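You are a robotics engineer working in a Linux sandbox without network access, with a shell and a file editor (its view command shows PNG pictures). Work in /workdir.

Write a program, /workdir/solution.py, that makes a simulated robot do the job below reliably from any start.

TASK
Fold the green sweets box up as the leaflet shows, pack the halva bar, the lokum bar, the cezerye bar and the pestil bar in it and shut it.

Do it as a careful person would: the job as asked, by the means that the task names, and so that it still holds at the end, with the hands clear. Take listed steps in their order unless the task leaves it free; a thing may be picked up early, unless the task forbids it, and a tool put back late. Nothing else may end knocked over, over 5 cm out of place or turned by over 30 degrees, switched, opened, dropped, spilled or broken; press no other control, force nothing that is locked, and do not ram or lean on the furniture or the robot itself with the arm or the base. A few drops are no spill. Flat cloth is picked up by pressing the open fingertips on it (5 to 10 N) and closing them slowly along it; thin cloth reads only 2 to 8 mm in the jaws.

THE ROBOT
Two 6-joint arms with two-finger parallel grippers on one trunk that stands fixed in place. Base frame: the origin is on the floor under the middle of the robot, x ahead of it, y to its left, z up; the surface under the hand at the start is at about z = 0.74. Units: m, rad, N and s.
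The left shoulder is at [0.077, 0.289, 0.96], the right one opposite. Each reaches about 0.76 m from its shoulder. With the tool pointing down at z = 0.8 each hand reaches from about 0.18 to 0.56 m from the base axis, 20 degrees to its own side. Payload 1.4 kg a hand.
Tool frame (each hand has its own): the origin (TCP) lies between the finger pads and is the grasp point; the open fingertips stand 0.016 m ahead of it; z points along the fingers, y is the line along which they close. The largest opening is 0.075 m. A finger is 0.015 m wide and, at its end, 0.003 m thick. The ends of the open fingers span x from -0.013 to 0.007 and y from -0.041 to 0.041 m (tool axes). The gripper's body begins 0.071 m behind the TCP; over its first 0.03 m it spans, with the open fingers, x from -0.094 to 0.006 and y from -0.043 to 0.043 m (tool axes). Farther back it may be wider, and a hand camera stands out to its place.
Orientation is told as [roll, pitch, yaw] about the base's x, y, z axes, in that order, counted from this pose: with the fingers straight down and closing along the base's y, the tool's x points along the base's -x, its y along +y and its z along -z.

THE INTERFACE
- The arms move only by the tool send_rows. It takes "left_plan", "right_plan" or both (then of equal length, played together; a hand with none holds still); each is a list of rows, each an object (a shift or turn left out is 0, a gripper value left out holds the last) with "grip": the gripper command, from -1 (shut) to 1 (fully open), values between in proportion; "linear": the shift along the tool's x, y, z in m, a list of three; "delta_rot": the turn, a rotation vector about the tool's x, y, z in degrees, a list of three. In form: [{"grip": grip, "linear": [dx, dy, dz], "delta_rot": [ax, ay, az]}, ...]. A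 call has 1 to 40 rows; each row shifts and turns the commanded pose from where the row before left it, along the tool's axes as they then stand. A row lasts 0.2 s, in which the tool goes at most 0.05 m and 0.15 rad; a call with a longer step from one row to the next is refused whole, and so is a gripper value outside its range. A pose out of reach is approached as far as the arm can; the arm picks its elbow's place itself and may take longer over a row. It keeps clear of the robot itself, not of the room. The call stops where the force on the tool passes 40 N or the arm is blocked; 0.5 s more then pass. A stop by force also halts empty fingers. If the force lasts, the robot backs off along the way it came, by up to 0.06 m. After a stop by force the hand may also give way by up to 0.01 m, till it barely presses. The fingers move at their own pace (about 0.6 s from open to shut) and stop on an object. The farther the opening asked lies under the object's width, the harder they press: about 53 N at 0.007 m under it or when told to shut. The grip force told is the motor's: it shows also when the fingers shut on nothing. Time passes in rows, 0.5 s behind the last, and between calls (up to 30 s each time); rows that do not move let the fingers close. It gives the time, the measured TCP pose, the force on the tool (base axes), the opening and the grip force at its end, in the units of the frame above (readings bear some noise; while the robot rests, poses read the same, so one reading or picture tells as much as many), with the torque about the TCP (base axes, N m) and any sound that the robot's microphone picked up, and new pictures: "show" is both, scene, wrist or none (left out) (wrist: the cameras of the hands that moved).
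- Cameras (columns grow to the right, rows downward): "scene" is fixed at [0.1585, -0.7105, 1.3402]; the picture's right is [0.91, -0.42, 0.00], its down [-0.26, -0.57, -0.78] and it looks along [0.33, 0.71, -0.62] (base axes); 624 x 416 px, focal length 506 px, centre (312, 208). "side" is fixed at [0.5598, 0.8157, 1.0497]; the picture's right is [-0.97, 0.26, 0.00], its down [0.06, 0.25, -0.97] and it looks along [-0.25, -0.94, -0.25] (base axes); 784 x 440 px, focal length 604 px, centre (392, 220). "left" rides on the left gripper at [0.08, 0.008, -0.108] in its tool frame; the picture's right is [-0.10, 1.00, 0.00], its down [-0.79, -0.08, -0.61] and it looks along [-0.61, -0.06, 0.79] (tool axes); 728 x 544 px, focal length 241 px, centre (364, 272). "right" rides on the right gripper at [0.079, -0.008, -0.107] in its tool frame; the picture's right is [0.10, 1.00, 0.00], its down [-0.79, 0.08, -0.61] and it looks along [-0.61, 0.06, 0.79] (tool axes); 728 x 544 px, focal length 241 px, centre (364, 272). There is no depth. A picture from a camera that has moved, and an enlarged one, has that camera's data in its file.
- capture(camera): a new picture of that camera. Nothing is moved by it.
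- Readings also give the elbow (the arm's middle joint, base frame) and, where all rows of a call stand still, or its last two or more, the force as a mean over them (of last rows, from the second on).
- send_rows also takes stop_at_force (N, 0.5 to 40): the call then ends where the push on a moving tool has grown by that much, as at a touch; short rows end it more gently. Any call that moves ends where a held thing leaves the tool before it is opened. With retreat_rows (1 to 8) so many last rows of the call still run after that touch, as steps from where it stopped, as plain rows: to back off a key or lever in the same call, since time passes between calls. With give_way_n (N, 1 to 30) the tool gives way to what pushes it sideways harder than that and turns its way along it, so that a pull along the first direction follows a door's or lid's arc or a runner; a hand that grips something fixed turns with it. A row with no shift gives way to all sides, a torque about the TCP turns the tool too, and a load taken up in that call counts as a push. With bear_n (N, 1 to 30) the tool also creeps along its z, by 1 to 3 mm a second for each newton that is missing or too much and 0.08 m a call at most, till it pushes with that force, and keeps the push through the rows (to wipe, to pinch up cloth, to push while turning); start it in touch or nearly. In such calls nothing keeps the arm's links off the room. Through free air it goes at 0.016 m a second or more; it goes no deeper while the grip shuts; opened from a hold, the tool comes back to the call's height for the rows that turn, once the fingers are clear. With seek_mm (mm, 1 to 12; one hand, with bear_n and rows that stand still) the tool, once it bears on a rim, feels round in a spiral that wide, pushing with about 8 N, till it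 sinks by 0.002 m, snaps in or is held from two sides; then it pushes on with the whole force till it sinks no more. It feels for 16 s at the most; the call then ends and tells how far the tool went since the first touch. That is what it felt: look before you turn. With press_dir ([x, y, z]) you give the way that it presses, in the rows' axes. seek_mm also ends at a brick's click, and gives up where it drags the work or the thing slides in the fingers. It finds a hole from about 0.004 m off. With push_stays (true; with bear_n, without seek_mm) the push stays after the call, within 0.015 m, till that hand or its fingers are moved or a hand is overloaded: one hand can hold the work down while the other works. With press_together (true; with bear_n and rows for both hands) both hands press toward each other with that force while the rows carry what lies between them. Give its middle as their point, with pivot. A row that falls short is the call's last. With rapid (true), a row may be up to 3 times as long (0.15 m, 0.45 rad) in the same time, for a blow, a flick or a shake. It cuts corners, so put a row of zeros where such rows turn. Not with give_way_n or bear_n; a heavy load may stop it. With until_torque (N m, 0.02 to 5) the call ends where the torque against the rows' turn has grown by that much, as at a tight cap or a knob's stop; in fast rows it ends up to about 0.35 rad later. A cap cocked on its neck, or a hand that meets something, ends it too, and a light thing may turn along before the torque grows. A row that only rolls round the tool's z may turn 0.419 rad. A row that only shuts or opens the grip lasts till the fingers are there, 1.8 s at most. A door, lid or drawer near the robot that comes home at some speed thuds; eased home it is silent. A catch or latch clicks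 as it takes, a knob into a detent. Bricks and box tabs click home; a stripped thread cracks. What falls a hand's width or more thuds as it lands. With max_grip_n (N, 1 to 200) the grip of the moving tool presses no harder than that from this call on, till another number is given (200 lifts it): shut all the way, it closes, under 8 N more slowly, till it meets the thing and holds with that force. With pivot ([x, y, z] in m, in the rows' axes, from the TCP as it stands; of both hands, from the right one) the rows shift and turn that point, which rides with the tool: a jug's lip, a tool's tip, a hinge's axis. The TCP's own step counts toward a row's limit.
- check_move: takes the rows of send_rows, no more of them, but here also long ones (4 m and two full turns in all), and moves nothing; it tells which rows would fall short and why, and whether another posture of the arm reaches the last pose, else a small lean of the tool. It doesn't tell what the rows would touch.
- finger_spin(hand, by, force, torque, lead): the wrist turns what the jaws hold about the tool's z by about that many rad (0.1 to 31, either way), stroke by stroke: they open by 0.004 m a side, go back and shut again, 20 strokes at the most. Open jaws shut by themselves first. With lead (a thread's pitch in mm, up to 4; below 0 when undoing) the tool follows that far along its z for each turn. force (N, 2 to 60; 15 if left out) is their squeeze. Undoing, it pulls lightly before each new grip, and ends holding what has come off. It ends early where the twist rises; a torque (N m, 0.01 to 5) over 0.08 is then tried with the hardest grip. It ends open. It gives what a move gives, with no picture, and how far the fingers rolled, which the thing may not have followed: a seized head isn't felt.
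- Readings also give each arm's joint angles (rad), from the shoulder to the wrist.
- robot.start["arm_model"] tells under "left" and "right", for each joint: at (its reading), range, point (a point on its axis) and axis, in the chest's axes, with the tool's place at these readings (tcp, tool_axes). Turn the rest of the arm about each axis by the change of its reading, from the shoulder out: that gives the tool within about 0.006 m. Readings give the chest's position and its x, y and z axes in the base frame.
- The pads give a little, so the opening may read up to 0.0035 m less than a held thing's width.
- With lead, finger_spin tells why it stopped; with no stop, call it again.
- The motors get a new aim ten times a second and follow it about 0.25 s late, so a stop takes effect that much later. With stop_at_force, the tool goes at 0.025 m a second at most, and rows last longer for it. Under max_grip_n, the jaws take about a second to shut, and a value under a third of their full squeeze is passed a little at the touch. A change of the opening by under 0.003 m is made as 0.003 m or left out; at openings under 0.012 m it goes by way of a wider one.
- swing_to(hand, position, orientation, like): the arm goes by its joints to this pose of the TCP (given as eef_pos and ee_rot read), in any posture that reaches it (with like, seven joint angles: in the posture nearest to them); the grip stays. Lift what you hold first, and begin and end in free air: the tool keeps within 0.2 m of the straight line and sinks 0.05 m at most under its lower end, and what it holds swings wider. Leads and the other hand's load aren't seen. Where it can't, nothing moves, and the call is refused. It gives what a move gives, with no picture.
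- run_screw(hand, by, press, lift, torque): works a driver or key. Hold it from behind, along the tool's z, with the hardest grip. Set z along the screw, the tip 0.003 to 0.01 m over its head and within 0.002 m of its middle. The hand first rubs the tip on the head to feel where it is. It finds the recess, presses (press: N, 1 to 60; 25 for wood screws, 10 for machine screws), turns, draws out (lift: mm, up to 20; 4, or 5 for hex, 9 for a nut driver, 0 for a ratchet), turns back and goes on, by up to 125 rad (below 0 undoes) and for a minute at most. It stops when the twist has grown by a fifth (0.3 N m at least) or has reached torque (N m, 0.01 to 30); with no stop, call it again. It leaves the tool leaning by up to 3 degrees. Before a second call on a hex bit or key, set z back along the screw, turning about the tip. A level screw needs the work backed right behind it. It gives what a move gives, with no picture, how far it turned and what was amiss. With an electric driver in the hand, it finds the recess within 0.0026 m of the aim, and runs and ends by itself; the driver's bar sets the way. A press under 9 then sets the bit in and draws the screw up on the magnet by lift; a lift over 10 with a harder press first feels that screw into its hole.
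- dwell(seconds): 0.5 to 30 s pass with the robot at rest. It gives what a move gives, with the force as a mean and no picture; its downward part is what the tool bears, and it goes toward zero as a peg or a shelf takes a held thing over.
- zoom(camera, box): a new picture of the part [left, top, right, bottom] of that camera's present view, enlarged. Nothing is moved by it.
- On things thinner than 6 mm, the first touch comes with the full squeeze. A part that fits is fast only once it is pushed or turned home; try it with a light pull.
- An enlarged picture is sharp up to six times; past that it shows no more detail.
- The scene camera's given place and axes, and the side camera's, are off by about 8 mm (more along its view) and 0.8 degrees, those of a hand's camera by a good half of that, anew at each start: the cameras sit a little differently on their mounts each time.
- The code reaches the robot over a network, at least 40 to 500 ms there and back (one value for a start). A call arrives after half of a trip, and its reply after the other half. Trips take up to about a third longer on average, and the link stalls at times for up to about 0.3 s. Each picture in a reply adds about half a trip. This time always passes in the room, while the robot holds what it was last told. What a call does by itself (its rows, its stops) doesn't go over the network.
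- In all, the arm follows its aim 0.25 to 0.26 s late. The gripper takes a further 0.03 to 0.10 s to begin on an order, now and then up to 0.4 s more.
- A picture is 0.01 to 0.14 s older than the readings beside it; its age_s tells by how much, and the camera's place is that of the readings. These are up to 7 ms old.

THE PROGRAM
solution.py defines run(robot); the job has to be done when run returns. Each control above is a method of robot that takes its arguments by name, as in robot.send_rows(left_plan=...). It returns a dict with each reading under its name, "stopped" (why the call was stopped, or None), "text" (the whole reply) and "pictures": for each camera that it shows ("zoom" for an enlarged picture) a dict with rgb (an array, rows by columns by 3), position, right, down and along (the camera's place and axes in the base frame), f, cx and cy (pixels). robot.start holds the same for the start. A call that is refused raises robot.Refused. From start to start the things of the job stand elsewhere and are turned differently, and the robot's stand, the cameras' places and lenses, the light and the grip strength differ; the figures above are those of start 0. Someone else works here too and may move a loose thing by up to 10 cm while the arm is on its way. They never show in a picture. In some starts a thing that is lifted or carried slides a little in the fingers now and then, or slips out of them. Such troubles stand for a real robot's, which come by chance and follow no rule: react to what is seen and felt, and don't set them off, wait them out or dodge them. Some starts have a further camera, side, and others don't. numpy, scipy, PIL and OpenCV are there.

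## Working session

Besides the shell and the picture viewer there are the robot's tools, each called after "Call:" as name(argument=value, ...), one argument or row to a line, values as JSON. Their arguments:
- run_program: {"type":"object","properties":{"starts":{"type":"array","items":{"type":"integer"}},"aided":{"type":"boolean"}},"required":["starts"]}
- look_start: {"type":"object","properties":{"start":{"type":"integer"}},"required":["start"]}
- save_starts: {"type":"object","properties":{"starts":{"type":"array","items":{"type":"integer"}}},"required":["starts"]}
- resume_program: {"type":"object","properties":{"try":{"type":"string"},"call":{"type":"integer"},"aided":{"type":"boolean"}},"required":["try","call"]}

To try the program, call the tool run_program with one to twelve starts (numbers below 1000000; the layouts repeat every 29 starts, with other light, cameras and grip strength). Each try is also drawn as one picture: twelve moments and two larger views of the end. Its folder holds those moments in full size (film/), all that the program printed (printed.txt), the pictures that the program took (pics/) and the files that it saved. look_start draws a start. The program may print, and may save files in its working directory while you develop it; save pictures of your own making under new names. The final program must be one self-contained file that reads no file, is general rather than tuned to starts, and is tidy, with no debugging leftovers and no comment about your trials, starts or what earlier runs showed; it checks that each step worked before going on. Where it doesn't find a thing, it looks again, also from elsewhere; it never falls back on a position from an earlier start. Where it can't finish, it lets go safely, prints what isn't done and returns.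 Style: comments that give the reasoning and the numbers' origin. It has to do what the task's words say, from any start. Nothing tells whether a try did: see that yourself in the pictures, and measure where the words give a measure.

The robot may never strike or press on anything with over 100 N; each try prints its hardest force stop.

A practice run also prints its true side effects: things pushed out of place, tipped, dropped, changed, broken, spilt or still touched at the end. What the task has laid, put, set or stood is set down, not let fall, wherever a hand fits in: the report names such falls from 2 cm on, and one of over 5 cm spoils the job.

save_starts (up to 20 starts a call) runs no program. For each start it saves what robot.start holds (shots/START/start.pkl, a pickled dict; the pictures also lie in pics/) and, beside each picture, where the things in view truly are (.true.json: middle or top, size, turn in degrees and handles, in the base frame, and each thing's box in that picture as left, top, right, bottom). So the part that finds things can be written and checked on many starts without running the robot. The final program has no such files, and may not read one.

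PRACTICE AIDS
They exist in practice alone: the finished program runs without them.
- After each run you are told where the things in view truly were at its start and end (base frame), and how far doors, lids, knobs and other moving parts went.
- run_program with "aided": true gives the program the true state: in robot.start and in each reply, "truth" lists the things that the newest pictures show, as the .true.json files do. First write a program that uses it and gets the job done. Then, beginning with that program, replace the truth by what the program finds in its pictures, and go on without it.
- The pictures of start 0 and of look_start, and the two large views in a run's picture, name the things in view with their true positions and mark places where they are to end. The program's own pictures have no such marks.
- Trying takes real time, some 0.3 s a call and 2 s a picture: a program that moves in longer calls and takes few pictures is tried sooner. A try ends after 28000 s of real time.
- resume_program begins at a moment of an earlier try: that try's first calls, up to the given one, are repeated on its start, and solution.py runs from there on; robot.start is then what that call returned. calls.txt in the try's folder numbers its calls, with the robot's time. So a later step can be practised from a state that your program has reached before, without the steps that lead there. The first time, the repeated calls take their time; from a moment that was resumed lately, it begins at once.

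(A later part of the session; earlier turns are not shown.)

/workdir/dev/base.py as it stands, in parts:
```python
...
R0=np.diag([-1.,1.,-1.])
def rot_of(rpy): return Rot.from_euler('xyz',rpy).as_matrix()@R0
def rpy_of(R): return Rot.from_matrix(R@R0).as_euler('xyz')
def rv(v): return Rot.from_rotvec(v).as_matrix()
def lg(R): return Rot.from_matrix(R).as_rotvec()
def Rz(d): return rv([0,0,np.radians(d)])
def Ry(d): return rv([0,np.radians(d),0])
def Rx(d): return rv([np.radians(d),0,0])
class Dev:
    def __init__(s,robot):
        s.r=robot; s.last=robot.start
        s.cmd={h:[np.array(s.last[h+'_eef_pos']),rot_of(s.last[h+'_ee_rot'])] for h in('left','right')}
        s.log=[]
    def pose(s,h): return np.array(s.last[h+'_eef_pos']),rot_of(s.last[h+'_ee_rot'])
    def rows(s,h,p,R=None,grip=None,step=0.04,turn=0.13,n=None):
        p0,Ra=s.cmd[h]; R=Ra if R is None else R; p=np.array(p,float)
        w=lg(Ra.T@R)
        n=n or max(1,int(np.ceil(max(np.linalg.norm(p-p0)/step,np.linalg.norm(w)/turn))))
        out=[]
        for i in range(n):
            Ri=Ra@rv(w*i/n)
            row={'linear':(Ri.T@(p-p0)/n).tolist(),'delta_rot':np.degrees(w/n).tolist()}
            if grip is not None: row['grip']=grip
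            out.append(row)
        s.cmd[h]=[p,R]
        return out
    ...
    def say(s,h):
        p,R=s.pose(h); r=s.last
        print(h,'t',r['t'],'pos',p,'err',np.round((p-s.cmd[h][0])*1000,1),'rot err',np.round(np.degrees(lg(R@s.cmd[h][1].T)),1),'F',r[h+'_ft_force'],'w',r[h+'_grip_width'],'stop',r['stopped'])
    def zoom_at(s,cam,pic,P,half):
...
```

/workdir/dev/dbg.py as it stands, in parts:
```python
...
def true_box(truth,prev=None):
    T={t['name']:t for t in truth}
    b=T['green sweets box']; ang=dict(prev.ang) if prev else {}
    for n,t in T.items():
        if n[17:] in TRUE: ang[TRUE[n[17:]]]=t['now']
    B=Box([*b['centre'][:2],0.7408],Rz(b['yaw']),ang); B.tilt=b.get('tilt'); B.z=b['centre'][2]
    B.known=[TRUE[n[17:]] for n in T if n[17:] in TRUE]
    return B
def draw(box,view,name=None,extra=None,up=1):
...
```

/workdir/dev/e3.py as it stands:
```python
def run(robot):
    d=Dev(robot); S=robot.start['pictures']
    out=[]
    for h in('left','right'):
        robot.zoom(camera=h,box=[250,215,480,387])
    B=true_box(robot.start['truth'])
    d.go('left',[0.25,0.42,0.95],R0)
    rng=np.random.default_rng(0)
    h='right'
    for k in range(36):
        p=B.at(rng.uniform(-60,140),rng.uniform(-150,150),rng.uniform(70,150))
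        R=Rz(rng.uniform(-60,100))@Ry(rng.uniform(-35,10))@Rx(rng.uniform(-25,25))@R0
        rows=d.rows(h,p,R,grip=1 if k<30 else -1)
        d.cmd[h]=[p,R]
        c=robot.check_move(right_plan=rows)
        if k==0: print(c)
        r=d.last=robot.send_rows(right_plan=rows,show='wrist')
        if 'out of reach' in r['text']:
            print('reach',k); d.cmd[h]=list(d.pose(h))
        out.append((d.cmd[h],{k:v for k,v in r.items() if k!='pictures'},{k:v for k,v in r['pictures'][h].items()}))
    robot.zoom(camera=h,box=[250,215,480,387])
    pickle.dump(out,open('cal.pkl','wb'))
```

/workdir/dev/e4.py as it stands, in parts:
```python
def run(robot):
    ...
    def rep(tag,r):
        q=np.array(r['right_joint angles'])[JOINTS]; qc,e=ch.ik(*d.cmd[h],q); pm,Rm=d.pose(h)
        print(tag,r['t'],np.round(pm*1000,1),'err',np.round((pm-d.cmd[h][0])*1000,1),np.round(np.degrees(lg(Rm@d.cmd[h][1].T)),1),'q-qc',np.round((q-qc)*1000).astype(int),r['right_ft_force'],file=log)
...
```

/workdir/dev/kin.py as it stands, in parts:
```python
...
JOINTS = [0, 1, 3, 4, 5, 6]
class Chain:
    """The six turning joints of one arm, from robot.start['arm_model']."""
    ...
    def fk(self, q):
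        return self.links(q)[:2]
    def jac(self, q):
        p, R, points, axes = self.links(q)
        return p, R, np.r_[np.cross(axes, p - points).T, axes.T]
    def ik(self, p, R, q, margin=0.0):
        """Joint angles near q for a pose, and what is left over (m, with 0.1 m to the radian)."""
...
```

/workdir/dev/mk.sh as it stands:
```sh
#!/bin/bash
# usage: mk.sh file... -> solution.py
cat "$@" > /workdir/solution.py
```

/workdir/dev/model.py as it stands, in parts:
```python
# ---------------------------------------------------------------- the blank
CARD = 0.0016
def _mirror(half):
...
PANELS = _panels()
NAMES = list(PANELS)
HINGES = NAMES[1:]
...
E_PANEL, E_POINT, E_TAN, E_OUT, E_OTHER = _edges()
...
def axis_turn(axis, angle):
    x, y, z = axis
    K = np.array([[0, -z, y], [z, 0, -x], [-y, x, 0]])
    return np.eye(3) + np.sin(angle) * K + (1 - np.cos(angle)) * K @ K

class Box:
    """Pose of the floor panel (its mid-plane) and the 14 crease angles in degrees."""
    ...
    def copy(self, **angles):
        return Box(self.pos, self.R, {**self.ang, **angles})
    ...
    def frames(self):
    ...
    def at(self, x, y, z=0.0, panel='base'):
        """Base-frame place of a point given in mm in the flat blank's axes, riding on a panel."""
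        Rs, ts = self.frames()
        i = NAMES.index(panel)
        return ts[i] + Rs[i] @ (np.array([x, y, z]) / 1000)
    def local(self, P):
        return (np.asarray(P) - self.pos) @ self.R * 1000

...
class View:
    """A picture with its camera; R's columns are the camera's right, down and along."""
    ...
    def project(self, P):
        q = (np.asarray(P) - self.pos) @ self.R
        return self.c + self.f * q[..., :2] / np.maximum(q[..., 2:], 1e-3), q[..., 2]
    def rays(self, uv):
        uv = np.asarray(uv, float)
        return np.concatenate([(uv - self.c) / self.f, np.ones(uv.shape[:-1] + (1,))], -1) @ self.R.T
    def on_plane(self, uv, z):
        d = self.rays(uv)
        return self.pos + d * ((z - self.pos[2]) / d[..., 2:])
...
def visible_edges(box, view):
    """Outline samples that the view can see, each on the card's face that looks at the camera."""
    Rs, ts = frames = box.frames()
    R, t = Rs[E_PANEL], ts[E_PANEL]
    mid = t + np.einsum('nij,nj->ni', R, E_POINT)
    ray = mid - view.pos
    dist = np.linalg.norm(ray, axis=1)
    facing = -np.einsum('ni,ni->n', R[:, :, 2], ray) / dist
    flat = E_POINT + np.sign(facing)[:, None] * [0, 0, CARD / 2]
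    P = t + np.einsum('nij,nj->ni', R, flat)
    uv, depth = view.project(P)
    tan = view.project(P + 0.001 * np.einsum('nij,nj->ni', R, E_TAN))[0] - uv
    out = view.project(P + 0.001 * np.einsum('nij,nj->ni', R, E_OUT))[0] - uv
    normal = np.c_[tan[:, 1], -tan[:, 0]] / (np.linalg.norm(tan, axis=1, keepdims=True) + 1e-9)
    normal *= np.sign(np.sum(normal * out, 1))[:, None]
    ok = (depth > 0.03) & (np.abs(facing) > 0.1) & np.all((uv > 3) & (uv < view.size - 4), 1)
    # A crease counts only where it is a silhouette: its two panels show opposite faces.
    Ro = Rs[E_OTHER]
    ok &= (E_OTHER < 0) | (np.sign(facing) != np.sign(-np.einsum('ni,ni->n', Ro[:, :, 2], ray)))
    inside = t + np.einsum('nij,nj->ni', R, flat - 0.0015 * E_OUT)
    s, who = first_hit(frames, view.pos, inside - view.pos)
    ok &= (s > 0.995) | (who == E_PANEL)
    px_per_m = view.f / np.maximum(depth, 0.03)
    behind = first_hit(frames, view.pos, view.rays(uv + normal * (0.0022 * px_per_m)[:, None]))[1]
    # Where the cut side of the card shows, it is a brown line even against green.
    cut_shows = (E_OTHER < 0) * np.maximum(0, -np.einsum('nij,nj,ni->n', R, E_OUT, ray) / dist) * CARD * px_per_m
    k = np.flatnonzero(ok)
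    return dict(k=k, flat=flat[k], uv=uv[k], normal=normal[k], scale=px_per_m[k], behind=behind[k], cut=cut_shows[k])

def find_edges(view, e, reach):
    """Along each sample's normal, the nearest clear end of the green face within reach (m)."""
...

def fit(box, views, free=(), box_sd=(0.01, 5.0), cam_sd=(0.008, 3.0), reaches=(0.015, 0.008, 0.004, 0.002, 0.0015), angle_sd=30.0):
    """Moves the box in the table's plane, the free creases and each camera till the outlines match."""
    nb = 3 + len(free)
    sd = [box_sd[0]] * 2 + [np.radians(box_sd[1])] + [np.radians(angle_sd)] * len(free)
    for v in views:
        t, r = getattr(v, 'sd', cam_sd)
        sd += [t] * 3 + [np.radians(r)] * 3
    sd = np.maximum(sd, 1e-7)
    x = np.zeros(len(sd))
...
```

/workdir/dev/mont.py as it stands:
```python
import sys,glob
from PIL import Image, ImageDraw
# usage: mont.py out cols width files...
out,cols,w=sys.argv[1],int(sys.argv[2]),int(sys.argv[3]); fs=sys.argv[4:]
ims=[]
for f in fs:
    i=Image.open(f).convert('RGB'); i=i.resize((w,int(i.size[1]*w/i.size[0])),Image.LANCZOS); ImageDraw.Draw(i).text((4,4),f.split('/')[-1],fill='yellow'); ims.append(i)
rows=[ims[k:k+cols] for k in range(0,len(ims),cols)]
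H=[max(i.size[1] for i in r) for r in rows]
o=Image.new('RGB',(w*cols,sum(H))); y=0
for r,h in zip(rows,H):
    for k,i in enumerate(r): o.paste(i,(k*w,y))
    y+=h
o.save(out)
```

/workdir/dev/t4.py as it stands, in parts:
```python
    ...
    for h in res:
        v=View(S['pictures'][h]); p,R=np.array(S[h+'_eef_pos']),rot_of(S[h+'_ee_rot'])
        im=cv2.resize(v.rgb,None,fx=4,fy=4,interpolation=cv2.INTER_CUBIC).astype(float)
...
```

```bash
cd /workdir; python3 - <<'EOF'
s=open('dev/model.py').read()
i=s.index('def fit(')
open('dev/oldfit.py','w').write(s[i:])
open('dev/model.py','w').write(s[:i])
EOF
cat > dev/core.py <<'EOF'
# ---------------------------------------------------------------- hands
HANDS = ('left', 'right')
TABLE = 0.74
TIP = np.array([0.0, 0.0, 0.016])
OPEN = 0.075
STIFF = np.array([80., 80., 80., 10., 10., 10.])

class Hand:
    def __init__(self, start, name):
        self.name, self.chain = name, Chain(start, name)
        self.q = self.chain.q0.copy()
        self.slack = np.zeros(6)      # side of the gear play that each joint rests on, -1 to 1
        self.read(start)
        self.cmd = self.q.copy()      # joint angles of the commanded pose
        self.sense = np.zeros(6)      # side of the friction band that the command is on
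        self.band = np.array([[-6, -25, -26, -14, -10, -11], [6, 25, 10, 17, 10, 11]]) / 1000
        self.aim = self.q.copy()      # joint angles wanted at the end of the last move
        self.push = np.zeros(3)
        self.opening = OPEN
        self.err = np.zeros(24)
    def read(self, r):
        self.p_read, self.R_read = np.array(r[self.name + '_eef_pos'], float), rot_of(r[self.name + '_ee_rot'])
        q = self.chain.ik(self.p_read, self.R_read, np.array(r[self.name + '_joint angles'], float)[JOINTS], -0.1)[0]
        self.travel = np.abs(q - self.q)
        self.slack = np.clip(self.slack + (q - self.q) / 0.012, -1, 1)
        self.q = q
        self.force = np.array(r[self.name + '_ft_force'], float)
        self.width = float(r[self.name + '_grip_width'])
    def true(self, q=None, err=None, slack=None):
        q = self.q if q is None else q
        e = self.err if err is None else err
        slack = self.slack if slack is None else slack
        p, R = self.chain.fk(q + e[:6] + e[6:12] * slack)
        return p + e[12:15], rv(e[15:18]) @ R
    def camera(self, err=None):
        e = self.err if err is None else err
        p, R = self.true(err=e)
        return p + R @ (self.eye[0] + e[18:21]), R @ rv(e[21:24]) @ self.eye[1]
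    def tip(self, point=TIP):
        p, R = self.true()
        return p + R @ point
    def solve(self, p, R, q, slack):
        """Joint readings at which the hand truly has this pose."""
        e = self.err
        shift = e[:6] + e[6:12] * slack
        q, miss = self.chain.ik(p - e[12:15], rv(-e[15:18]) @ R, q + shift, 0.07)
        return q - shift, miss
    def command(self, q, sense, push):
        lo, hi = self.band
        J = self.chain.jac(q)[2][:3]
        return np.clip(q + (lo + hi) / 2 + sense * (hi - lo) / 2 + J.T @ push / STIFF, self.chain.lo + 0.01, self.chain.hi - 0.01)
    def follow(self, poses, pushes=None):
        """Commands that lead the hand through true poses, each a friction band ahead of the joints."""
        out, slack = [], self.slack.copy()
        for i, (p, R) in enumerate(poses):
            q, miss = self.solve(p, R, self.aim, slack)
            if miss > 0.004:
                note('out of reach', self.name, np.round(p, 3), round(miss, 3))
            slack = np.clip(slack + (q - self.aim) / 0.012, -1, 1)
            self.sense = np.clip(self.sense + (q - self.aim) / 0.002, -1, 1)
            self.aim = q
            if pushes is not None:
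                self.push = np.array(pushes[i], float)
            out.append(self.command(q, self.sense, self.push))
        return out
    def rows(self, commands):
        out = []
        for q in commands:
            (p0, Ra), (p1, Rb) = self.chain.fk(self.cmd), self.chain.fk(q)
            w = lg(Ra.T @ Rb)
            n = int(max(np.linalg.norm(p1 - p0) / 0.049, np.linalg.norm(w) / 0.148)) + 1
            for i in range(n):
                out.append({'linear': ((Ra @ rv(w * i / n)).T @ (p1 - p0) / n).tolist(), 'delta_rot': np.degrees(w / n).tolist()})
            self.cmd = q
        return out

def between(a, b, point=TIP, step=0.02, turn=6.0, n=None):
    """Poses from a (left out) to b that move the given tool point along a straight line."""
    (pa, Ra), (pb, Rb) = a, b
    ta, tb, w = pa + Ra @ point, pb + Rb @ point, lg(Rb @ Ra.T)
    n = n or int(max(np.linalg.norm(tb - ta) / step, np.degrees(np.linalg.norm(w)) / turn)) + 1
    out = []
    for u in np.arange(1, n + 1) / n:
        R = rv(u * w) @ Ra
        out.append((ta + u * (tb - ta) - R @ point, R))
    return out

def pose_at(P, R, point=TIP):
    return np.asarray(P, float) - R @ point, R

class World:
    """The robot and one Kalman filter over the box, both arms' errors and the fixed cameras' errors."""
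    NB = 4 + len(HINGES)
    def __init__(self, robot):
        self.robot, self.last = robot, robot.start
        self.hands = {h: Hand(robot.start, h) for h in HANDS}
        self.fixed = {c: View(p) for c, p in robot.start['pictures'].items() if c not in HANDS}
        self.cam_err = {c: np.zeros(6) for c in self.fixed}
        sd = [0.05, 0.05, 0.002, 0.3] + [0.002] * len(HINGES)
        self.slot = {}
        for h, hand in self.hands.items():
            v = View(robot.start['pictures'][h])
            hand.eye = (v.pos - hand.p_read) @ hand.R_read, hand.R_read.T @ v.R
            self.slot[h] = slice(len(sd), len(sd) + 24)
            sd += [0.015, 0.015, 0.02, 0.035, 0.035, 0.035] + [0.004, 0.003, 0.003, 0.008, 0.008, 0.012] + LOCAL_SD + [0.004] * 3 + [0.007] * 3
        for c in self.fixed:
            self.slot[c] = slice(len(sd), len(sd) + 6)
            sd += [0.01] * 3 + [0.012] * 3
        self.P = np.diag(np.square(sd))
        self.box = None
    def took(self, r):
        self.last = r
        for h, hand in self.hands.items():
            hand.read(r)
            keep = np.exp(-np.linalg.norm(hand.travel) / 0.6)
            k = np.arange(12, 18) + self.slot[h].start
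            hand.err[12:18] *= keep
            self.P[k] *= keep
            self.P[:, k] *= keep
            self.P[k, k] += (1 - keep ** 2) * np.square(LOCAL_SD)
        return r
    def play(self, commands, opening=None, rest=2, **options):
        plans = {h: self.hands[h].rows(c) for h, c in commands.items()}
        for h, w in (opening or {}).items():
            self.hands[h].opening = w
            plans[h] = plans.get(h) or [{}]
            plans[h][0]['grip'] = float(np.clip(2 * w / OPEN - 1, -1, 1))
        n = max(map(len, plans.values())) + rest
        for i in range(0, n, 40):
            part = {h + '_plan': [dict(row) for row in (p + [{'linear': [0, 0, 0]}] * n)[i:min(n, i + 40)]] for h, p in plans.items()}
            r = self.took(self.robot.send_rows(**part, **options))
            if r['stopped'] or 'out of reach' in r['text']:
                note('STOP', r['stopped'], [l for l in r['text'].split('\n') if 'reach' in l or 'stop' in l])
        return r
    def shift_state(self, dx):
        b = self.box
        self.box = Box(b.pos + dx[:3], axis_turn((0, 0, 1), dx[3]) @ b.R, {n: b.ang[n] + np.degrees(d) for n, d in zip(HINGES, dx[4:])})
        for h, hand in self.hands.items():
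            hand.err += dx[self.slot[h]]
        for c in self.fixed:
            self.cam_err[c] += dx[self.slot[c]]
    def loosen(self, shift=0.0, turn=0.0, **angles):
        for k, s in ((0, shift), (1, shift), (3, np.radians(turn))):
            self.P[k, k] += s * s
    def unsure(self, name, angle, sd):
        k = 4 + HINGES.index(name)
        self.P[k], self.P[:, k] = 0, 0
        self.P[k, k] = np.radians(sd) ** 2
        self.box.ang[name] = angle
    def place_view(self, camera, pic):
        """The view at its corrected place, and how that place depends on the filter's state."""
        v = View(pic)
        H = np.zeros((6, len(self.P)))
        if camera in self.hands:
            hand = self.hands[camera]
            v.pos, v.R = hand.camera()
            for j in range(24):
                p, R = hand.camera(hand.err + 1e-5 * np.eye(24)[j])
                H[:, self.slot[camera].start + j] = np.r_[p - v.pos, lg(R @ v.R.T)] / 1e-5
            v.noise = [0.0003] * 3 + [0.002] * 3
        else:
            e = self.cam_err[camera]
            v.pos, v.R = self.fixed[camera].pos + e[:3], rv(e[3:]) @ self.fixed[camera].R
            H[:, self.slot[camera]] = np.eye(6)
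            v.noise = [0.0003] * 3 + [0.0002] * 3
        v.H, v.camera = H, camera
        return v
    def update(self, views, reaches=(0.012, 0.006, 0.003, 0.002, 0.0015)):
        H = np.vstack([np.eye(self.NB, len(self.P))] + [v.H for v in views])
        S = H @ self.P @ H.T + np.diag(np.square([1e-5] * self.NB + sum((v.noise for v in views), [])))
        z, S_after, info = fit(self.box, views, S, reaches)
        K = self.P @ H.T @ np.linalg.inv(S)
        self.shift_state(K @ z)
        self.P -= K @ (S - S_after) @ K.T
        self.P = (self.P + self.P.T) / 2
        return info
LOCAL_SD = [0.0015] * 3 + [0.006] * 3

def fit(box, views, prior, reaches):
    """The step of the box's pose, its creases and each camera's pose that makes the outlines match."""
    nb = World.NB
    x = np.zeros(len(prior))
    stiffness = np.linalg.inv(prior)
    first = [(v.pos.copy(), v.R.copy()) for v in views]
    def place(x):
        for i, (v, (p, R)) in enumerate(zip(views, first)):
            d = x[nb + 6 * i:nb + 6 * i + 6]
            v.pos, v.R = p + d[:3], rv(d[3:]) @ R
        return Box(box.pos + x[:3], axis_turn((0, 0, 1), x[3]) @ box.R, {n: box.ang[n] + np.degrees(d) for n, d in zip(HINGES, x[4:])})
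    for reach in reaches:
        b = place(x)
        Rs, ts = b.frames()
        rs, Js, ws, noises, panels, seen = [], [], [], [], [], []
        for i, v in enumerate(views):
            e = visible_edges(b, v)
            off, w = find_edges(v, e, reach)
            m = w > 0
            k, scale = E_PANEL[e['k'][m]], e['scale'][m]
            P = ts[k] + np.einsum('nij,nj->ni', Rs[k], e['flat'][m])
            q, n = (P - v.pos) @ v.R, e['normal'][m]
            g = np.c_[n, -np.sum(n * q[:, :2], 1) / q[:, 2]] @ v.R.T    # metres across the edge per metre of the point
            J = np.zeros((len(P), len(x)))
            J[:, :3], J[:, 3] = g, np.cross(P - b.pos, g)[:, 2]
            for j, name in enumerate(HINGES):
                R, t = Rs[j + 1], ts[j + 1]
                J[:, 4 + j] = RIDES[j + 1, k] * (np.cross(P - t - R @ PANELS[name]['pivot'], g) @ (R @ PANELS[name]['axis']))
            J[:, nb + 6 * i:nb + 6 * i + 6] = -np.c_[g, np.cross(P - v.pos, g)]
            rs.append(-off[m] / scale), Js.append(J), ws.append(w[m]), noises.append(np.hypot(0.0005, 0.7 / scale))
            panels.append(k), seen.append(E_PANEL[e['k']])
        r, J, weight, noise, panel, seen = map(np.concatenate, (rs, Js, ws, noises, panels, seen))
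        dx = np.zeros(len(x))
        for width in (reach, reach / 2, reach / 4, reach / 4):
            c = np.maximum(width, noise)
            w = 0.5 * weight / (1 + ((r + J @ dx) / c) ** 2) ** 2 / c ** 2
            A = J.T @ (J * w[:, None]) + stiffness
            dx = -np.linalg.solve(A, J.T @ (w * r) + stiffness @ x)
        x += dx
    place(x)
    good = np.abs(r + J @ dx) < 1.5 * noise
    info = {n: (int(np.sum(good & (panel == i))), int(np.sum(seen == i))) for i, n in enumerate(NAMES)}
    info['all'] = int(good.sum()), len(seen)
    return x, np.linalg.inv(A), info

def _rides():
    M = np.eye(len(NAMES))
    for i, n in enumerate(NAMES[1:], 1):
        M[:, i] += M[:, NAMES.index(PANELS[n]['parent'])]
    return M
RIDES = _rides()   # RIDES[a, b] is 1 where panel b moves with crease a
EOF
cat >> dev/dbg.py <<'EOF'
LOG=open('log.txt','w')
def note(*a):
    print(*a,file=LOG,flush=True)
def mm(v,k=1): return np.round(np.asarray(v)*1000,k).tolist()
np.set_printoptions(suppress=True,linewidth=200)
EOF
cat > dev/x.py <<'EOF'
def truth_note(W,r):
    if 'truth' in r:
        try:
            T=true_box(r['truth'])
            note('   truth',mm(T.pos[:2],0),round(T.yaw,1),'z',T.z,'tilt',T.tilt,{k:round(T.ang[k]) for k in T.known if abs(T.ang[k])>0.5})
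        except KeyError: note('   no truth')
def look(W,cams,reaches=(0.012,0.006,0.003,0.002,0.0015),tag=None):
    views=[]
    for c in cams:
        r=W.robot.capture(camera=c); views.append(W.place_view(c,r['pictures'][c]))
    info=W.update(views,reaches)
    b=W.box
    note('look',cams,info['all'],mm(b.pos),round(b.yaw,1),{k:round(v) for k,v in b.ang.items() if abs(v)>1.5}); truth_note(W,r)
    if tag:
        for v in views: draw(b,v,f'{tag}_{v.camera}.png',extra=[h.tip([0.006,s*(h.width/2+0.0012),0.016]) for h in W.hands.values() for s in(-1,1)])
    return views
def snap(W,cam,P,half,name):
    v=W.place_view(cam,W.robot.start['pictures'][cam]); (u,w),z=v.project(P)
    Wd,H=v.size; hw=min(max(half*v.f/z,Wd/12),Wd/2); hh=hw*H/Wd
    u=np.clip(u,hw,Wd-hw); w=np.clip(w,hh,H-hh)
    r=W.robot.zoom(camera=cam,box=[int(u-hw),int(w-hh),int(u+hw),int(w+hh)])
    cv2.imwrite(name+'.png',r['pictures']['zoom']['rgb'][:,:,::-1]); truth_note(W,r)
    return r
def say(W,h,tag='',point=TIP):
    H=W.hands[h]; p,R=H.true(); pa,Ra=H.true(H.aim)
    note(tag,h,'t',W.last['t'],'tip',np.round(W.box.local(p+R@point),1).tolist(),'off aim',mm(p+R@point-pa-Ra@point),'dq',mm(H.q-H.aim,0),'F',H.force.tolist(),'w',H.width)
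def goto(W,h,P,R,push=None,point=TIP,step=0.02,n=None,opening=None,learn=False,tag=''):
    H=W.hands[h]; q0=H.q.copy()
    poses=between(H.true(H.aim),pose_at(P,R,point),point,step,n=n)
    pushes=None if push is None else [H.push+(np.array(push)-H.push)*(i+1)/len(poses) for i in range(len(poses))]
    W.play({h:H.follow(poses,pushes)},None if opening is None else {h:opening},rest=3)
    if learn:
        for j in range(6):
            if abs(H.q[j]-q0[j])>0.03 and abs(H.sense[j])==1:
                k=int(H.sense[j]>0); H.band[k,j]+=0.4*(H.cmd[j]-H.q[j]-H.band[k,j])
    say(W,h,tag,point)
def find_tips(W,h):
    H=W.hands[h]
    v=W.place_view(h,W.robot.zoom(camera=h,box=[250,200,480,372])['pictures']['zoom'])
    im=cv2.GaussianBlur(v.rgb,(0,0),1).astype(int); mx=im.max(2); mn=im.min(2)
    dark=((mx<85)&(mx-mn<22)).astype(np.uint8)
    lab=cv2.connectedComponents(cv2.morphologyEx(dark,cv2.MORPH_OPEN,np.ones((3,3))))[1]
    tips=[]
    for sg in(-1,1):
        u=v.project(H.tip([0,sg*0.043,-0.02]))[0].astype(int)
        m=lab==lab[u[1],u[0]]; m[u[1]:]=0
        ys,xs=np.nonzero(m); k=ys<=ys.min()+3
        tips.append([xs[k].mean(),ys.min()])
    return v,np.array(tips)
def setup(robot):
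    W=World(robot); T=true_box(robot.start['truth']); W.box=Box(T.pos,T.R)
    views=[W.place_view(c,p) for c,p in robot.start['pictures'].items()]
    info=W.update(views,(0.03,0.02,0.012,0.006,0.003,0.002,0.0015))
    note('start',info['all'],mm(W.box.pos),round(W.box.yaw,1)); truth_note(W,robot.start)
    return W
EOF
cat > dev/e5.py <<'EOF'
def run(robot):
    W=setup(robot); B=lambda: W.box
    for h,y in(('left',170),('right',-30)):
        H=W.hands[h]; R=B().R@R0
        for dz,dx,r in((100,30,Rz(30)),(60,-20,Rz(-30)@Ry(-15)),(30,0,np.eye(3))):
            goto(W,h,B().at(dx,y,dz),r@R,learn=True); look(W,[h])
        goto(W,h,B().at(0,y,0),R,push=[0,0,-8],step=0.005); look(W,[h,'scene'],tag='touch'+h)
        v,tips=find_tips(W,h)
        P=v.on_plane(tips,B().pos[2]+0.0008+0.0005); p,R=H.true()
        note('tips px',tips,'tool',mm((P-p)@R),'cam',mm((P-v.pos)@v.R),'sep',mm(np.linalg.norm(P[0]-P[1])),'tilt',np.round(np.degrees(rpy_of(R)),1))
        snap(W,'side',H.tip(),0.07,'side'+h)
        goto(W,h,B().at(0,y,0),R,push=[0,0,-16]); look(W,[h])
        goto(W,h,B().at(0,y+np.sign(y)*120,120),R,push=[0,0,0])
        note('err',mm(H.err),'band',mm(H.band))
EOF
dev/mk.sh dev/base.py dev/model.py dev/kin.py dev/core.py dev/dbg.py dev/x.py dev/e5.py
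```

```text
(no output)
```

Call:
run_program(
  starts=[20],
  aided=true,
)

```text
start 20: the program ran to its end; ended at 34 s after 28 calls; force stops 0; side effects: none; picture: runs/008_start20/film.png
truly, at the start (base frame, m): green sweets box middle [0.354, -0.071, 0.741], turned 0.0 degrees; halva bar middle [0.273, 0.258, 0.749], turned -1.0 degrees; green sweets box inside top [0.354, -0.069, 0.743], turned 0.0 degrees; lokum bar middle [0.446, 0.293, 0.749], turned 77.0 degrees; cezerye bar middle [0.25, -0.302, 0.749], turned -4.0 degrees; pestil bar middle [0.401, -0.289, 0.749], turned -174.0 degrees; green sweets box inner wall middle [0.354, -0.212, 0.741], turned to 0.0 degrees (shut 90.0, open 0.0); green sweets box wall top middle [0.354, -0.186, 0.741], turned to -0.0 degrees (shut 90.0, open 0.0); green sweets box front wall middle [0.354, -0.16, 0.741], turned to -0.0 degrees (shut 90.0, open 0.0); green sweets box left front ear middle [0.235, -0.163, 0.741], turned to -0.0 degrees (shut 90.0, open 0.0); green sweets box left lid wing middle [0.245, 0.105, 0.741], turned to 0.0 degrees (shut 90.0, open 0.0); green sweets box left back ear middle [0.235, 0.018, 0.741], turned to 0.0 degrees (shut 90.0, open 0.0); green sweets box lid middle [0.354, 0.102, 0.741], turned to -0.0 degrees (shut 90.0, open 0.0); green sweets box back wall middle [0.354, 0.018, 0.741], turned to -0.0 degrees (shut 90.0, open 0.0); green sweets box right front ear middle [0.473, -0.163, 0.741], turned to -0.0 degrees (shut 90.0, open 0.0); green sweets box left side middle [0.235, -0.071, 0.741], turned to 0.0 degrees (shut 90.0, open 0.0)
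truly, at the end (base frame, m): green sweets box middle [0.352, -0.066, 0.742], turned 0.0 degrees; halva bar middle [0.273, 0.258, 0.749], turned -1.0 degrees; green sweets box inside top [0.352, -0.065, 0.743], turned 0.0 degrees; lokum bar middle [0.446, 0.293, 0.749], turned 77.0 degrees; cezerye bar middle [0.25, -0.302, 0.749], turned -4.0 degrees; pestil bar middle [0.401, -0.289, 0.749], turned -174.0 degrees; green sweets box inner wall middle [0.353, -0.207, 0.742], turned to 0.0 degrees (shut 90.0, open 0.0); green sweets box wall top middle [0.352, -0.181, 0.741], turned to 0.0 degrees (shut 90.0, open 0.0); green sweets box lid flap middle [0.352, 0.187, 0.742], turned to 0.0 degrees (shut 90.0, open 0.0); green sweets box front wall middle [0.352, -0.155, 0.741], turned to -0.0 degrees (shut 90.0, open 0.0); green sweets box lid middle [0.352, 0.107, 0.741], turned to -0.0 degrees (shut 90.0, open 0.0); green sweets box right front ear middle [0.471, -0.158, 0.742], turned to 0.0 degrees (shut 90.0, open 0.0); green sweets box left front ear middle [0.233, -0.158, 0.742], turned to 0.0 degrees (shut 90.0, open 0.0); green sweets box left lid wing middle [0.243, 0.11, 0.742], turned to 0.0 degrees (shut 90.0, open 0.0); green sweets box right lid wing middle [0.461, 0.11, 0.742], turned to 0.0 degrees (shut 90.0, open 0.0); green sweets box right side middle [0.471, -0.066, 0.742], turned to 0.0 degrees (shut 90.0, open 0.0)
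truly, parts that move: green sweets box inner wall turns from 90 (shut) to 0 (open) degrees: 0 at the start, 0 to 0 on the way, 0 at the end; green sweets box wall top turns from 90 (shut) to 0 (open) degrees: -0 at the start, -0 to -0 on the way, 0 at the end; green sweets box front wall turns from 90 (shut) to 0 (open) degrees: -0 at the start, -0 to -0 on the way, -0 at the end; green sweets box left front ear turns from 90 (shut) to 0 (open) degrees: -0 at the start, -0 to -0 on the way, 0 at the end; green sweets box left lid wing turns from 90 (shut) to 0 (open) degrees: 0 at the start, 0 to 0 on the way, 0 at the end; green sweets box left back ear turns from 90 (shut) to 0 (open) degrees: 0 at the start, 0 to 0 on the way, 0 at the end; green sweets box lid turns from 90 (shut) to 0 (open) degrees: -0 at the start, -0 to -0 on the way, -0 at the end; green sweets box back wall turns from 90 (shut) to 0 (open) degrees: -0 at the start, -0 to -0 on the way, 0 at the end
```

```bash
cd /workdir; cat runs/008*/log.txt; python3 dev/mont.py pics/a.png 2 784 runs/008*/touch*left.png runs/008*/touch*right.png runs/008*/side*.png
```

```text
start (1320, 1456) [360.5, -71.8, 740.6] 0.4
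   truth [354.0, -71.0] 0.0 z 0.741 tilt 0 {}
 left t 3.5 tip [33.2, 170.0, 99.3] off aim [3.2, -0.3, -0.7] dq [-2.0, 9.0, -13.0, 1.0, 3.0, 0.0] F [-6.6, 1.9, -0.9] w 0.075
look ['left'] (155, 180) [361.1, -72.4, 740.6] 0.3 {}
   truth [354.0, -71.0] 0.0 z 0.741 tilt 0 {}
 left t 7.0 tip [-19.7, 168.3, 59.0] off aim [0.4, -1.6, -0.7] dq [3.0, 2.0, 1.0, -8.0, 1.0, 8.0] F [5.1, -3.0, -0.8] w 0.075
look ['left'] (242, 337) [360.2, -70.5, 740.7] 0.3 {}
   truth [354.0, -71.0] 0.0 z 0.741 tilt 0 {}
 left t 9.6 tip [0.1, 169.0, 29.7] off aim [1.0, -0.7, -0.4] dq [2.0, 7.0, -11.0, 7.0, 4.0, 2.0] F [-4.7, 1.2, 0.8] w 0.075
look ['left'] (149, 222) [359.7, -70.6, 740.9] 0.3 {}
   truth [354.0, -71.0] 0.0 z 0.741 tilt 0 {}
 left t 12.3 tip [-1.8, 171.8, 0.8] off aim [-1.7, 1.8, 0.8] dq [2.0, -5.0, 5.0, 5.0, 7.0, 2.0] F [-1.6, 1.4, 12.2] w 0.075
look ['left', 'scene'] (374, 577) [359.7, -70.2, 740.9] 0.3 {}
   truth [354.0, -71.0] 0.0 z 0.742 tilt 0 {}
tips px [[133.5        145.        ]
 [563.96153846 102.        ]] tool [[10.2, -41.3, 15.9], [10.9, 37.1, 16.3]] cam [[-41.7, -15.1, 140.0], [36.2, -22.3, 135.5]] sep 78.4 tilt [ 0.3 -0.   0.3]
   truth [354.0, -71.0] 0.0 z 0.742 tilt 0 {}
 left t 14.2 tip [-1.8, 170.8, 0.6] off aim [-2.0, 0.8, 0.8] dq [3.0, -3.0, 2.0, 7.0, 4.0, 1.0] F [-3.2, 2.7, 16.6] w 0.0749
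look ['left'] (120, 215) [359.9, -70.1, 740.9] 0.3 {}
   truth [354.0, -71.0] 0.0 z 0.742 tilt 0 {}
 left t 17.2 tip [-0.0, 292.9, 120.6] off aim [0.5, 3.2, 1.0] dq [3.0, -3.0, -1.0, 4.0, 23.0, 4.0] F [-1.1, 0.0, -3.2] w 0.075
err [8.2, 3.1, -11.5, -17.3, 45.6, -36.8, -1.1, -0.7, -0.7, -2.3, -1.2, -0.5, 0.4, 0.1, 0.3, -2.1, 0.4, -0.2, -1.4, -1.4, 3.0, -5.5, -0.1, 2.1] band [[-6.1, -25.6, -16.6, -11.2, -11.6, -14.3], [4.9, 18.5, 9.5, 14.2, 10.0, 10.3]]
 right t 20.2 tip [29.0, -27.5, 98.9] off aim [-1.1, 2.7, -1.0] dq [8.0, 1.0, 3.0, -6.0, 2.0, 7.0] F [-6.1, -4.2, -0.4] w 0.075
look ['right'] (234, 300) [356.6, -71.3, 740.6] 0.1 {}
   truth [353.0, -62.0] 0.0 z 0.742 tilt 0 {}
 right t 23.7 tip [-20.1, -28.8, 58.9] off aim [0.3, -0.4, -1.1] dq [-4.0, 5.0, -2.0, 0.0, -5.0, -0.0] F [4.2, 2.6, -0.4] w 0.075
look ['right'] (183, 231) [357.8, -70.2, 740.5] 0.2 {}
   truth [353.0, -62.0] 0.0 z 0.742 tilt 0 {}
 right t 26.2 tip [1.4, -29.0, 31.1] off aim [1.6, -0.2, 0.7] dq [-2.0, -0.0, -3.0, 0.0, 1.0, -2.0] F [-6.7, -2.9, 1.6] w 0.075
look ['right'] (167, 262) [357.4, -70.5, 740.4] 0.2 {}
   truth [353.0, -62.0] 0.0 z 0.742 tilt 0 {}
 right t 28.7 tip [-2.7, -36.3, 1.3] off aim [-2.1, -7.7, 1.1] dq [-14.0, -2.0, 3.0, 21.0, 2.0, -6.0] F [1.3, -2.4, 14.2] w 0.0746
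look ['right', 'scene'] (243, 609) [357.2, -70.7, 740.5] 0.2 {}
   truth [353.0, -62.0] 0.0 z 0.741 tilt 0 {}
tips px [[142.59615385 126.        ]
 [542.72727273 163.        ]] tool [[3.8, -36.5, 16.9], [3.7, 41.5, 16.2]] cam [[-41.6, -19.3, 145.6], [36.0, -12.7, 150.1]] sep 78.0 tilt [-0.5  1.1 -0.2]
   truth [353.0, -62.0] 0.0 z 0.741 tilt 0 {}
 right t 30.5 tip [-1.3, -36.2, 1.0] off aim [-1.4, -6.9, 1.8] dq [-12.0, 4.0, -11.0, 33.0, 3.0, -9.0] F [-5.2, -6.4, 18.9] w 0.0746
look ['right'] (126, 246) [356.9, -70.7, 740.4] 0.2 {}
   truth [353.0, -62.0] 0.0 z 0.741 tilt 0 {}
 right t 33.6 tip [2.6, -152.3, 121.0] off aim [3.0, -4.5, 1.4] dq [-8.0, -2.0, -5.0, 0.0, 13.0, -8.0] F [-0.6, 0.3, -2.4] w 0.075
err [-16.1, -8.0, 18.1, -9.6, 18.2, -32.3, -4.9, -0.5, -1.1, -2.0, -7.8, -0.7, 0.4, -1.1, 0.3, 1.4, 0.8, -1.0, 3.2, 5.1, -1.3, -2.2, -6.0, -3.1] band [[-5.1, -26.9, -25.8, -11.8, -10.4, -13.2], [4.7, 24.8, 10.9, 16.8, 12.0, 11.1]]
```

```bash
cd /workdir; python3 - <<'EOF'
import re
s=open('dev/model.py').read().replace('CARD = 0.0016','CARD = 0.003'); open('dev/model.py','w').write(s)
s=open('dev/dbg.py').read().replace('0.7408','0.7415'); open('dev/dbg.py','w').write(s)
s=open('dev/core.py').read()
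s=s.replace("return p + e[12:15], rv(e[15:18]) @ R","return p + e[12:15] + R @ e[18:21], rv(e[15:18]) @ R")
s=s.replace("return p + R @ (self.eye[0] + e[18:21]), R @ rv(e[21:24]) @ self.eye[1]","Q = rv(e[21:24])\n        return p + R @ (PEAK + Q @ (self.eye[0] - PEAK)), R @ Q @ self.eye[1]")
s=s.replace("self.chain.ik(p - e[12:15], rv","self.chain.ik(p - e[12:15] - R @ e[18:21], rv")
s=s.replace("OPEN = 0.075","PEAK = np.array([0.006, 0.0, 0.0155])\nOPEN = 0.075")
open('dev/core.py','w').write(s)
s=open('dev/x.py').read()
s=s.replace("    views=[W.place_view(c,p) for c,p in robot.start['pictures'].items()]\n","""    for h,H in W.hands.items():
        v,tips=find_tips(W,h); p,R=H.true(); d=v.rays(tips)@R
        A=np.array([[-d[0,1],d[1,1]],[-(d[0,2]-.6*d[0,0]),d[1,2]-.6*d[1,0]]]); t=np.linalg.solve(A,[H.width+0.0032,0])
        eye=PEAK-(t[:,None]*d).mean(0); note(h,'eye shift',mm(eye-H.eye[0])); H.eye=(eye,H.eye[1])
    views=[W.place_view(c,p) for c,p in robot.start['pictures'].items()]
""")
s+='''
def lift_off(W,h,dz=0.03):
    H=W.hands[h]; p,R=H.true(H.aim)
    W.play({h:H.follow([(p+[0,0,z],R) for z in(0.002,0.006,0.012,dz)],[[0,0,0]]*4)})
def hold(W,h,x,y,R,F=12):
    H=W.hands[h]
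    goto(W,h,W.box.at(x,y,50),R,opening=0,learn=True); look(W,[h])
    goto(W,h,W.box.at(x,y,12),R,learn=True)
    goto(W,h,W.box.at(x,y,2),R,push=[0,0,-F],step=0.004,tag='hold'); W.loosen(0.003,1)
'''
open('dev/x.py','w').write(s)
EOF
cat > dev/e6.py <<'EOF'
def run(robot):
    W=setup(robot); B=lambda: W.box
    goto(W,'right',B().at(100,-120,120),B().R@R0,learn=True)
    hold(W,'left',-30,45,B().R@Rx(-25)@R0)
    h='right'; H=W.hands[h]; R=B().R@Ry(-8)@R0; pt=PEAK; y=-35
    goto(W,h,B().at(150,y,40),R,point=pt,opening=0,learn=True); look(W,[h,'scene'],tag='a')
    goto(W,h,B().at(149,y,-1.5),R,point=pt,push=[0,0,-2],step=0.008,tag='down'); look(W,[h])
    snap(W,'scene',B().at(130,y,10),0.06,'s0')
    ex=B().R[:,0]
    goto(W,h,B().at(141.5,y,-1),R,point=pt,push=-4*ex,n=4,tag='edge')
    snap(W,'scene',B().at(130,y,10),0.06,'s1')
    for k,a in enumerate((8,16,30,50,75,100,120)):
        r=45 if a<40 else 38
        goto(W,h,B().at(96.5+r*np.cos(np.radians(a)),y,r*np.sin(np.radians(a))-1.5),R,point=pt,push=-(4 if a<20 else 1.5)*ex,n=3,tag=f'a{a}')
        snap(W,'scene',B().at(130,y,10),0.06,f's{k+2}')
    goto(W,h,B().at(130,y,70),R,point=pt,push=[0,0,0],tag='away')
    snap(W,'scene',B().at(130,y,10),0.1,'s9')
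    W.took(robot.dwell(seconds=20)); truth_note(W,robot.capture(camera='scene'))
EOF
cat > dev/mk.sh <<'EOF'
#!/bin/bash
cd /workdir; cat dev/base.py dev/model.py dev/kin.py dev/core.py dev/dbg.py dev/x.py "$@" > /workdir/solution.py
EOF
dev/mk.sh dev/e6.py
```

```text
(no output)
```

Call:
run_program(
  starts=[0],
  aided=true,
)

```text
start 0: the program ran to its end; ended at 52 s after 33 calls; force stops 0; side effects: gb box is still touched; picture: runs/009_start0/film.png
truly, at the start (base frame, m): green sweets box middle [0.334, -0.073, 0.741], turned 21.0 degrees; halva bar middle [0.301, 0.329, 0.749], turned 162.0 degrees; green sweets box inside top [0.333, -0.072, 0.743], turned 21.0 degrees; lokum bar middle [0.517, 0.267, 0.749], turned -113.0 degrees; cezerye bar middle [0.25, -0.306, 0.749], turned 104.0 degrees; pestil bar middle [0.412, -0.285, 0.749], turned 25.0 degrees; green sweets box lid middle [0.272, 0.089, 0.741], turned to -0.0 degrees (shut 90.0, open 0.0); green sweets box wall top middle [0.374, -0.181, 0.741], turned to -0.0 degrees (shut 90.0, open 0.0); green sweets box inner wall middle [0.383, -0.205, 0.741], turned to 0.0 degrees (shut 90.0, open 0.0); green sweets box right lid wing middle [0.373, 0.13, 0.741], turned to 0.0 degrees (shut 90.0, open 0.0); green sweets box front wall middle [0.365, -0.157, 0.741], turned to -0.0 degrees (shut 90.0, open 0.0); green sweets box left front ear middle [0.255, -0.201, 0.741], turned to -0.0 degrees (shut 90.0, open 0.0); green sweets box lid flap middle [0.244, 0.163, 0.741], turned to 0.0 degrees (shut 90.0, open 0.0); green sweets box back wall middle [0.302, 0.01, 0.741], turned to -0.0 degrees (shut 90.0, open 0.0); green sweets box right back ear middle [0.413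, 0.052, 0.741], turned to 0.0 degrees (shut 90.0, open 0.0); green sweets box left side middle [0.222, -0.116, 0.741], turned to 0.0 degrees (shut 90.0, open 0.0)
truly, at the end (base frame, m): green sweets box middle [0.312, -0.078, 0.741], turned 17.0 degrees; halva bar middle [0.301, 0.329, 0.749], turned 162.0 degrees; green sweets box inside top [0.311, -0.076, 0.743], turned 17.0 degrees; lokum bar middle [0.517, 0.267, 0.749], turned -113.0 degrees; cezerye bar middle [0.25, -0.306, 0.749], turned 104.0 degrees; pestil bar middle [0.412, -0.285, 0.749], turned 25.0 degrees; green sweets box back wall middle [0.286, 0.008, 0.741], turned to 0.0 degrees (shut 90.0, open 0.0); green sweets box right side middle [0.426, -0.043, 0.742], turned to 1.3 degrees (shut 90.0, open 0.0); green sweets box left back ear middle [0.172, -0.027, 0.742], turned to 0.0 degrees (shut 90.0, open 0.0); green sweets box left side middle [0.197, -0.112, 0.742], turned to 0.0 degrees (shut 90.0, open 0.0); green sweets box right front ear middle [0.452, -0.131, 0.742], turned to 0.0 degrees (shut 90.0, open 0.0); green sweets box lid middle [0.262, 0.088, 0.741], turned to -0.0 degrees (shut 90.0, open 0.0); green sweets box right back ear middle [0.4, 0.041, 0.742], turned to 0.0 degrees (shut 90.0, open 0.0); green sweets box front wall middle [0.337, -0.163, 0.741], turned to -0.0 degrees (shut 90.0, open 0.0); green sweets box left lid wing middle [0.157, 0.06, 0.742], turned to 0.0 degrees (shut 90.0, open 0.0); green sweets box wall top middle [0.345, -0.188, 0.741], turned to 0.0 degrees (shut 90.0, open 0.0)
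truly, parts that move: green sweets box lid turns from 90 (shut) to 0 (open) degrees: -0 at the start, -0 to -0 on the way, -0 at the end; green sweets box wall top turns from 90 (shut) to 0 (open) degrees: -0 at the start, -0 to -0 on the way, 0 at the end; green sweets box inner wall turns from 90 (shut) to 0 (open) degrees: 0 at the start, 0 to 0 on the way, 0 at the end; green sweets box right lid wing turns from 90 (shut) to 0 (open) degrees: 0 at the start, 0 to 0 on the way, 0 at the end; green sweets box front wall turns from 90 (shut) to 0 (open) degrees: -0 at the start, -0 to -0 on the way, -0 at the end; green sweets box left front ear turns from 90 (shut) to 0 (open) degrees: -0 at the start, -0 to -0 on the way, -0 at the end; green sweets box lid flap turns from 90 (shut) to 0 (open) degrees: 0 at the start, 0 to 0 on the way, 0 at the end; green sweets box back wall turns from 90 (shut) to 0 (open) degrees: -0 at the start, -0 to -0 on the way, 0 at the end
```

```bash
cd /workdir; R=$(ls -d runs/* | tail -1); cat $R/log.txt; python3 dev/mont.py pics/a.png 4 450 $R/a_*.png $R/s?.png
```

```text
left eye shift [2.0, 2.8, -9.1]
right eye shift [9.2, -1.0, -8.2]
start (1188, 1371) [337.5, -71.4, 741.1] 21.2
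   truth [334.0, -73.0] 21.0 z 0.741 tilt 0 {}
 right t 3.4 tip [100.2, -120.5, 121.1] off aim [-0.1, -0.3, 0.9] dq [-1.0, -9.0, 12.0, -8.0, -0.0, -1.0] F [-10.5, -4.9, -1.4] w 0.0751
 left t 6.8 tip [-30.8, 46.2, 46.1] off aim [-1.0, 0.7, -3.7] dq [3.0, 10.0, -3.0, 2.0, 6.0, -5.0] F [0.2, 0.6, 2.4] w 0.0
look ['left'] (220, 294) [337.4, -70.1, 741.6] 21.1 {}
   truth [334.0, -73.0] 21.0 z 0.741 tilt 0 {}
 left t 8.5 tip [-30.2, 45.8, 9.6] off aim [-0.3, 0.8, -2.6] dq [3.0, 6.0, -4.0, 4.0, 9.0, -2.0] F [1.6, 0.4, 2.4] w 0.0
STOP None ["left hand out of reach, approached as far as the arm can: row 2 (row 2: the arm would meet the robot's body; short by 0.023 m and 0.07 rad)"]
hold left t 9.4 tip [-32.4, 51.5, 2.3] off aim [-4.5, 5.2, 0.3] dq [3.0, -12.0, 4.0, 33.0, 9.0, 0.0] F [1.1, 0.3, 6.1] w 0.0
 right t 11.9 tip [152.3, -32.4, 40.6] off aim [1.1, 3.2, 0.6] dq [4.0, -1.0, -1.0, -8.0, -2.0, 1.0] F [-6.8, -5.0, 0.8] w 0.0
look ['right', 'scene'] (371, 503) [337.9, -70.0, 741.5] 21.1 {}
   truth [334.0, -74.0] 21.0 z 0.741 tilt 0 {}
down right t 14.4 tip [145.3, -33.3, -1.0] off aim [-4.1, 0.2, 0.4] dq [4.0, 11.0, -22.0, 30.0, 0.0, 2.0] F [0.2, -0.8, 7.1] w 0.0
look ['right'] (112, 135) [337.5, -70.5, 741.6] 21.1 {}
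   truth [334.0, -74.0] 21.0 z 0.741 tilt 0 {}
   truth [334.0, -74.0] 21.0 z 0.741 tilt 0 {}
edge right t 16.5 tip [139.2, -34.3, 1.3] off aim [-2.3, -0.3, 2.2] dq [2.0, -1.0, -6.0, 17.0, -1.0, -3.0] F [11.5, 4.7, 1.0] w 0.0
   truth [332.0, -74.0] 21.0 z 0.741 tilt 0 {}
a8 right t 18.4 tip [123.3, -37.5, 3.0] off aim [-15.6, -8.6, -1.5] dq [1.0, 13.0, -12.0, 72.0, 2.0, -2.0] F [0.5, -1.3, -1.6] w 0.0
   truth [318.0, -77.0] 18.0 z 0.741 tilt 0 {'side+': 1}
a16 right t 20.2 tip [117.1, -38.5, 3.6] off aim [-20.0, -11.5, -7.4] dq [1.0, 15.0, 10.0, 63.0, 3.0, -1.0] F [8.2, 2.9, -3.0] w 0.0
   truth [312.0, -77.0] 17.0 z 0.742 tilt 0 {'side+': 1}
a30 right t 22.1 tip [119.1, -37.7, 14.7] off aim [-14.2, -8.5, -6.4] dq [-1.0, 21.0, -8.0, 57.0, 0.0, 0.0] F [7.7, 4.0, -2.5] w 0.0
   truth [312.0, -77.0] 17.0 z 0.741 tilt 0 {'side+': 1}
a50 right t 23.9 tip [107.8, -37.8, 21.8] off aim [-11.2, -7.4, -5.9] dq [-2.0, 18.0, -4.0, 43.0, -1.0, -3.0] F [9.1, 4.9, -2.1] w 0.0
   truth [312.0, -77.0] 17.0 z 0.741 tilt 0 {'side+': 1}
a75 right t 25.8 tip [93.6, -37.6, 30.1] off aim [-10.9, -7.0, -5.2] dq [-1.0, 15.0, -0.0, 39.0, -1.0, -3.0] F [8.3, 3.8, -2.9] w 0.0
   truth [312.0, -77.0] 17.0 z 0.741 tilt 0 {'side+': 1}
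a100 right t 27.6 tip [77.5, -38.9, 30.6] off aim [-10.1, -8.1, -5.4] dq [-4.0, 15.0, -0.0, 38.0, -2.0, -6.0] F [7.5, 3.5, -1.6] w 0.0
   truth [312.0, -77.0] 17.0 z 0.741 tilt 0 {'side+': 1}
a120 right t 29.4 tip [64.6, -37.4, 26.5] off aim [-11.2, -6.9, -4.9] dq [-1.0, 12.0, 5.0, 35.0, -2.0, 3.0] F [6.8, 3.3, -1.3] w 0.0
   truth [312.0, -78.0] 17.0 z 0.741 tilt 0 {'side+': 1}
away right t 31.5 tip [130.7, -31.9, 71.4] off aim [-0.4, 3.2, 1.3] dq [6.0, 5.0, -15.0, 8.0, 1.0, 1.0] F [-9.5, -4.5, 0.0] w 0.0
   truth [312.0, -78.0] 17.0 z 0.741 tilt 0 {'side+': 1}
   truth [312.0, -78.0] 17.0 z 0.741 tilt 0 {'side+': 1}
```

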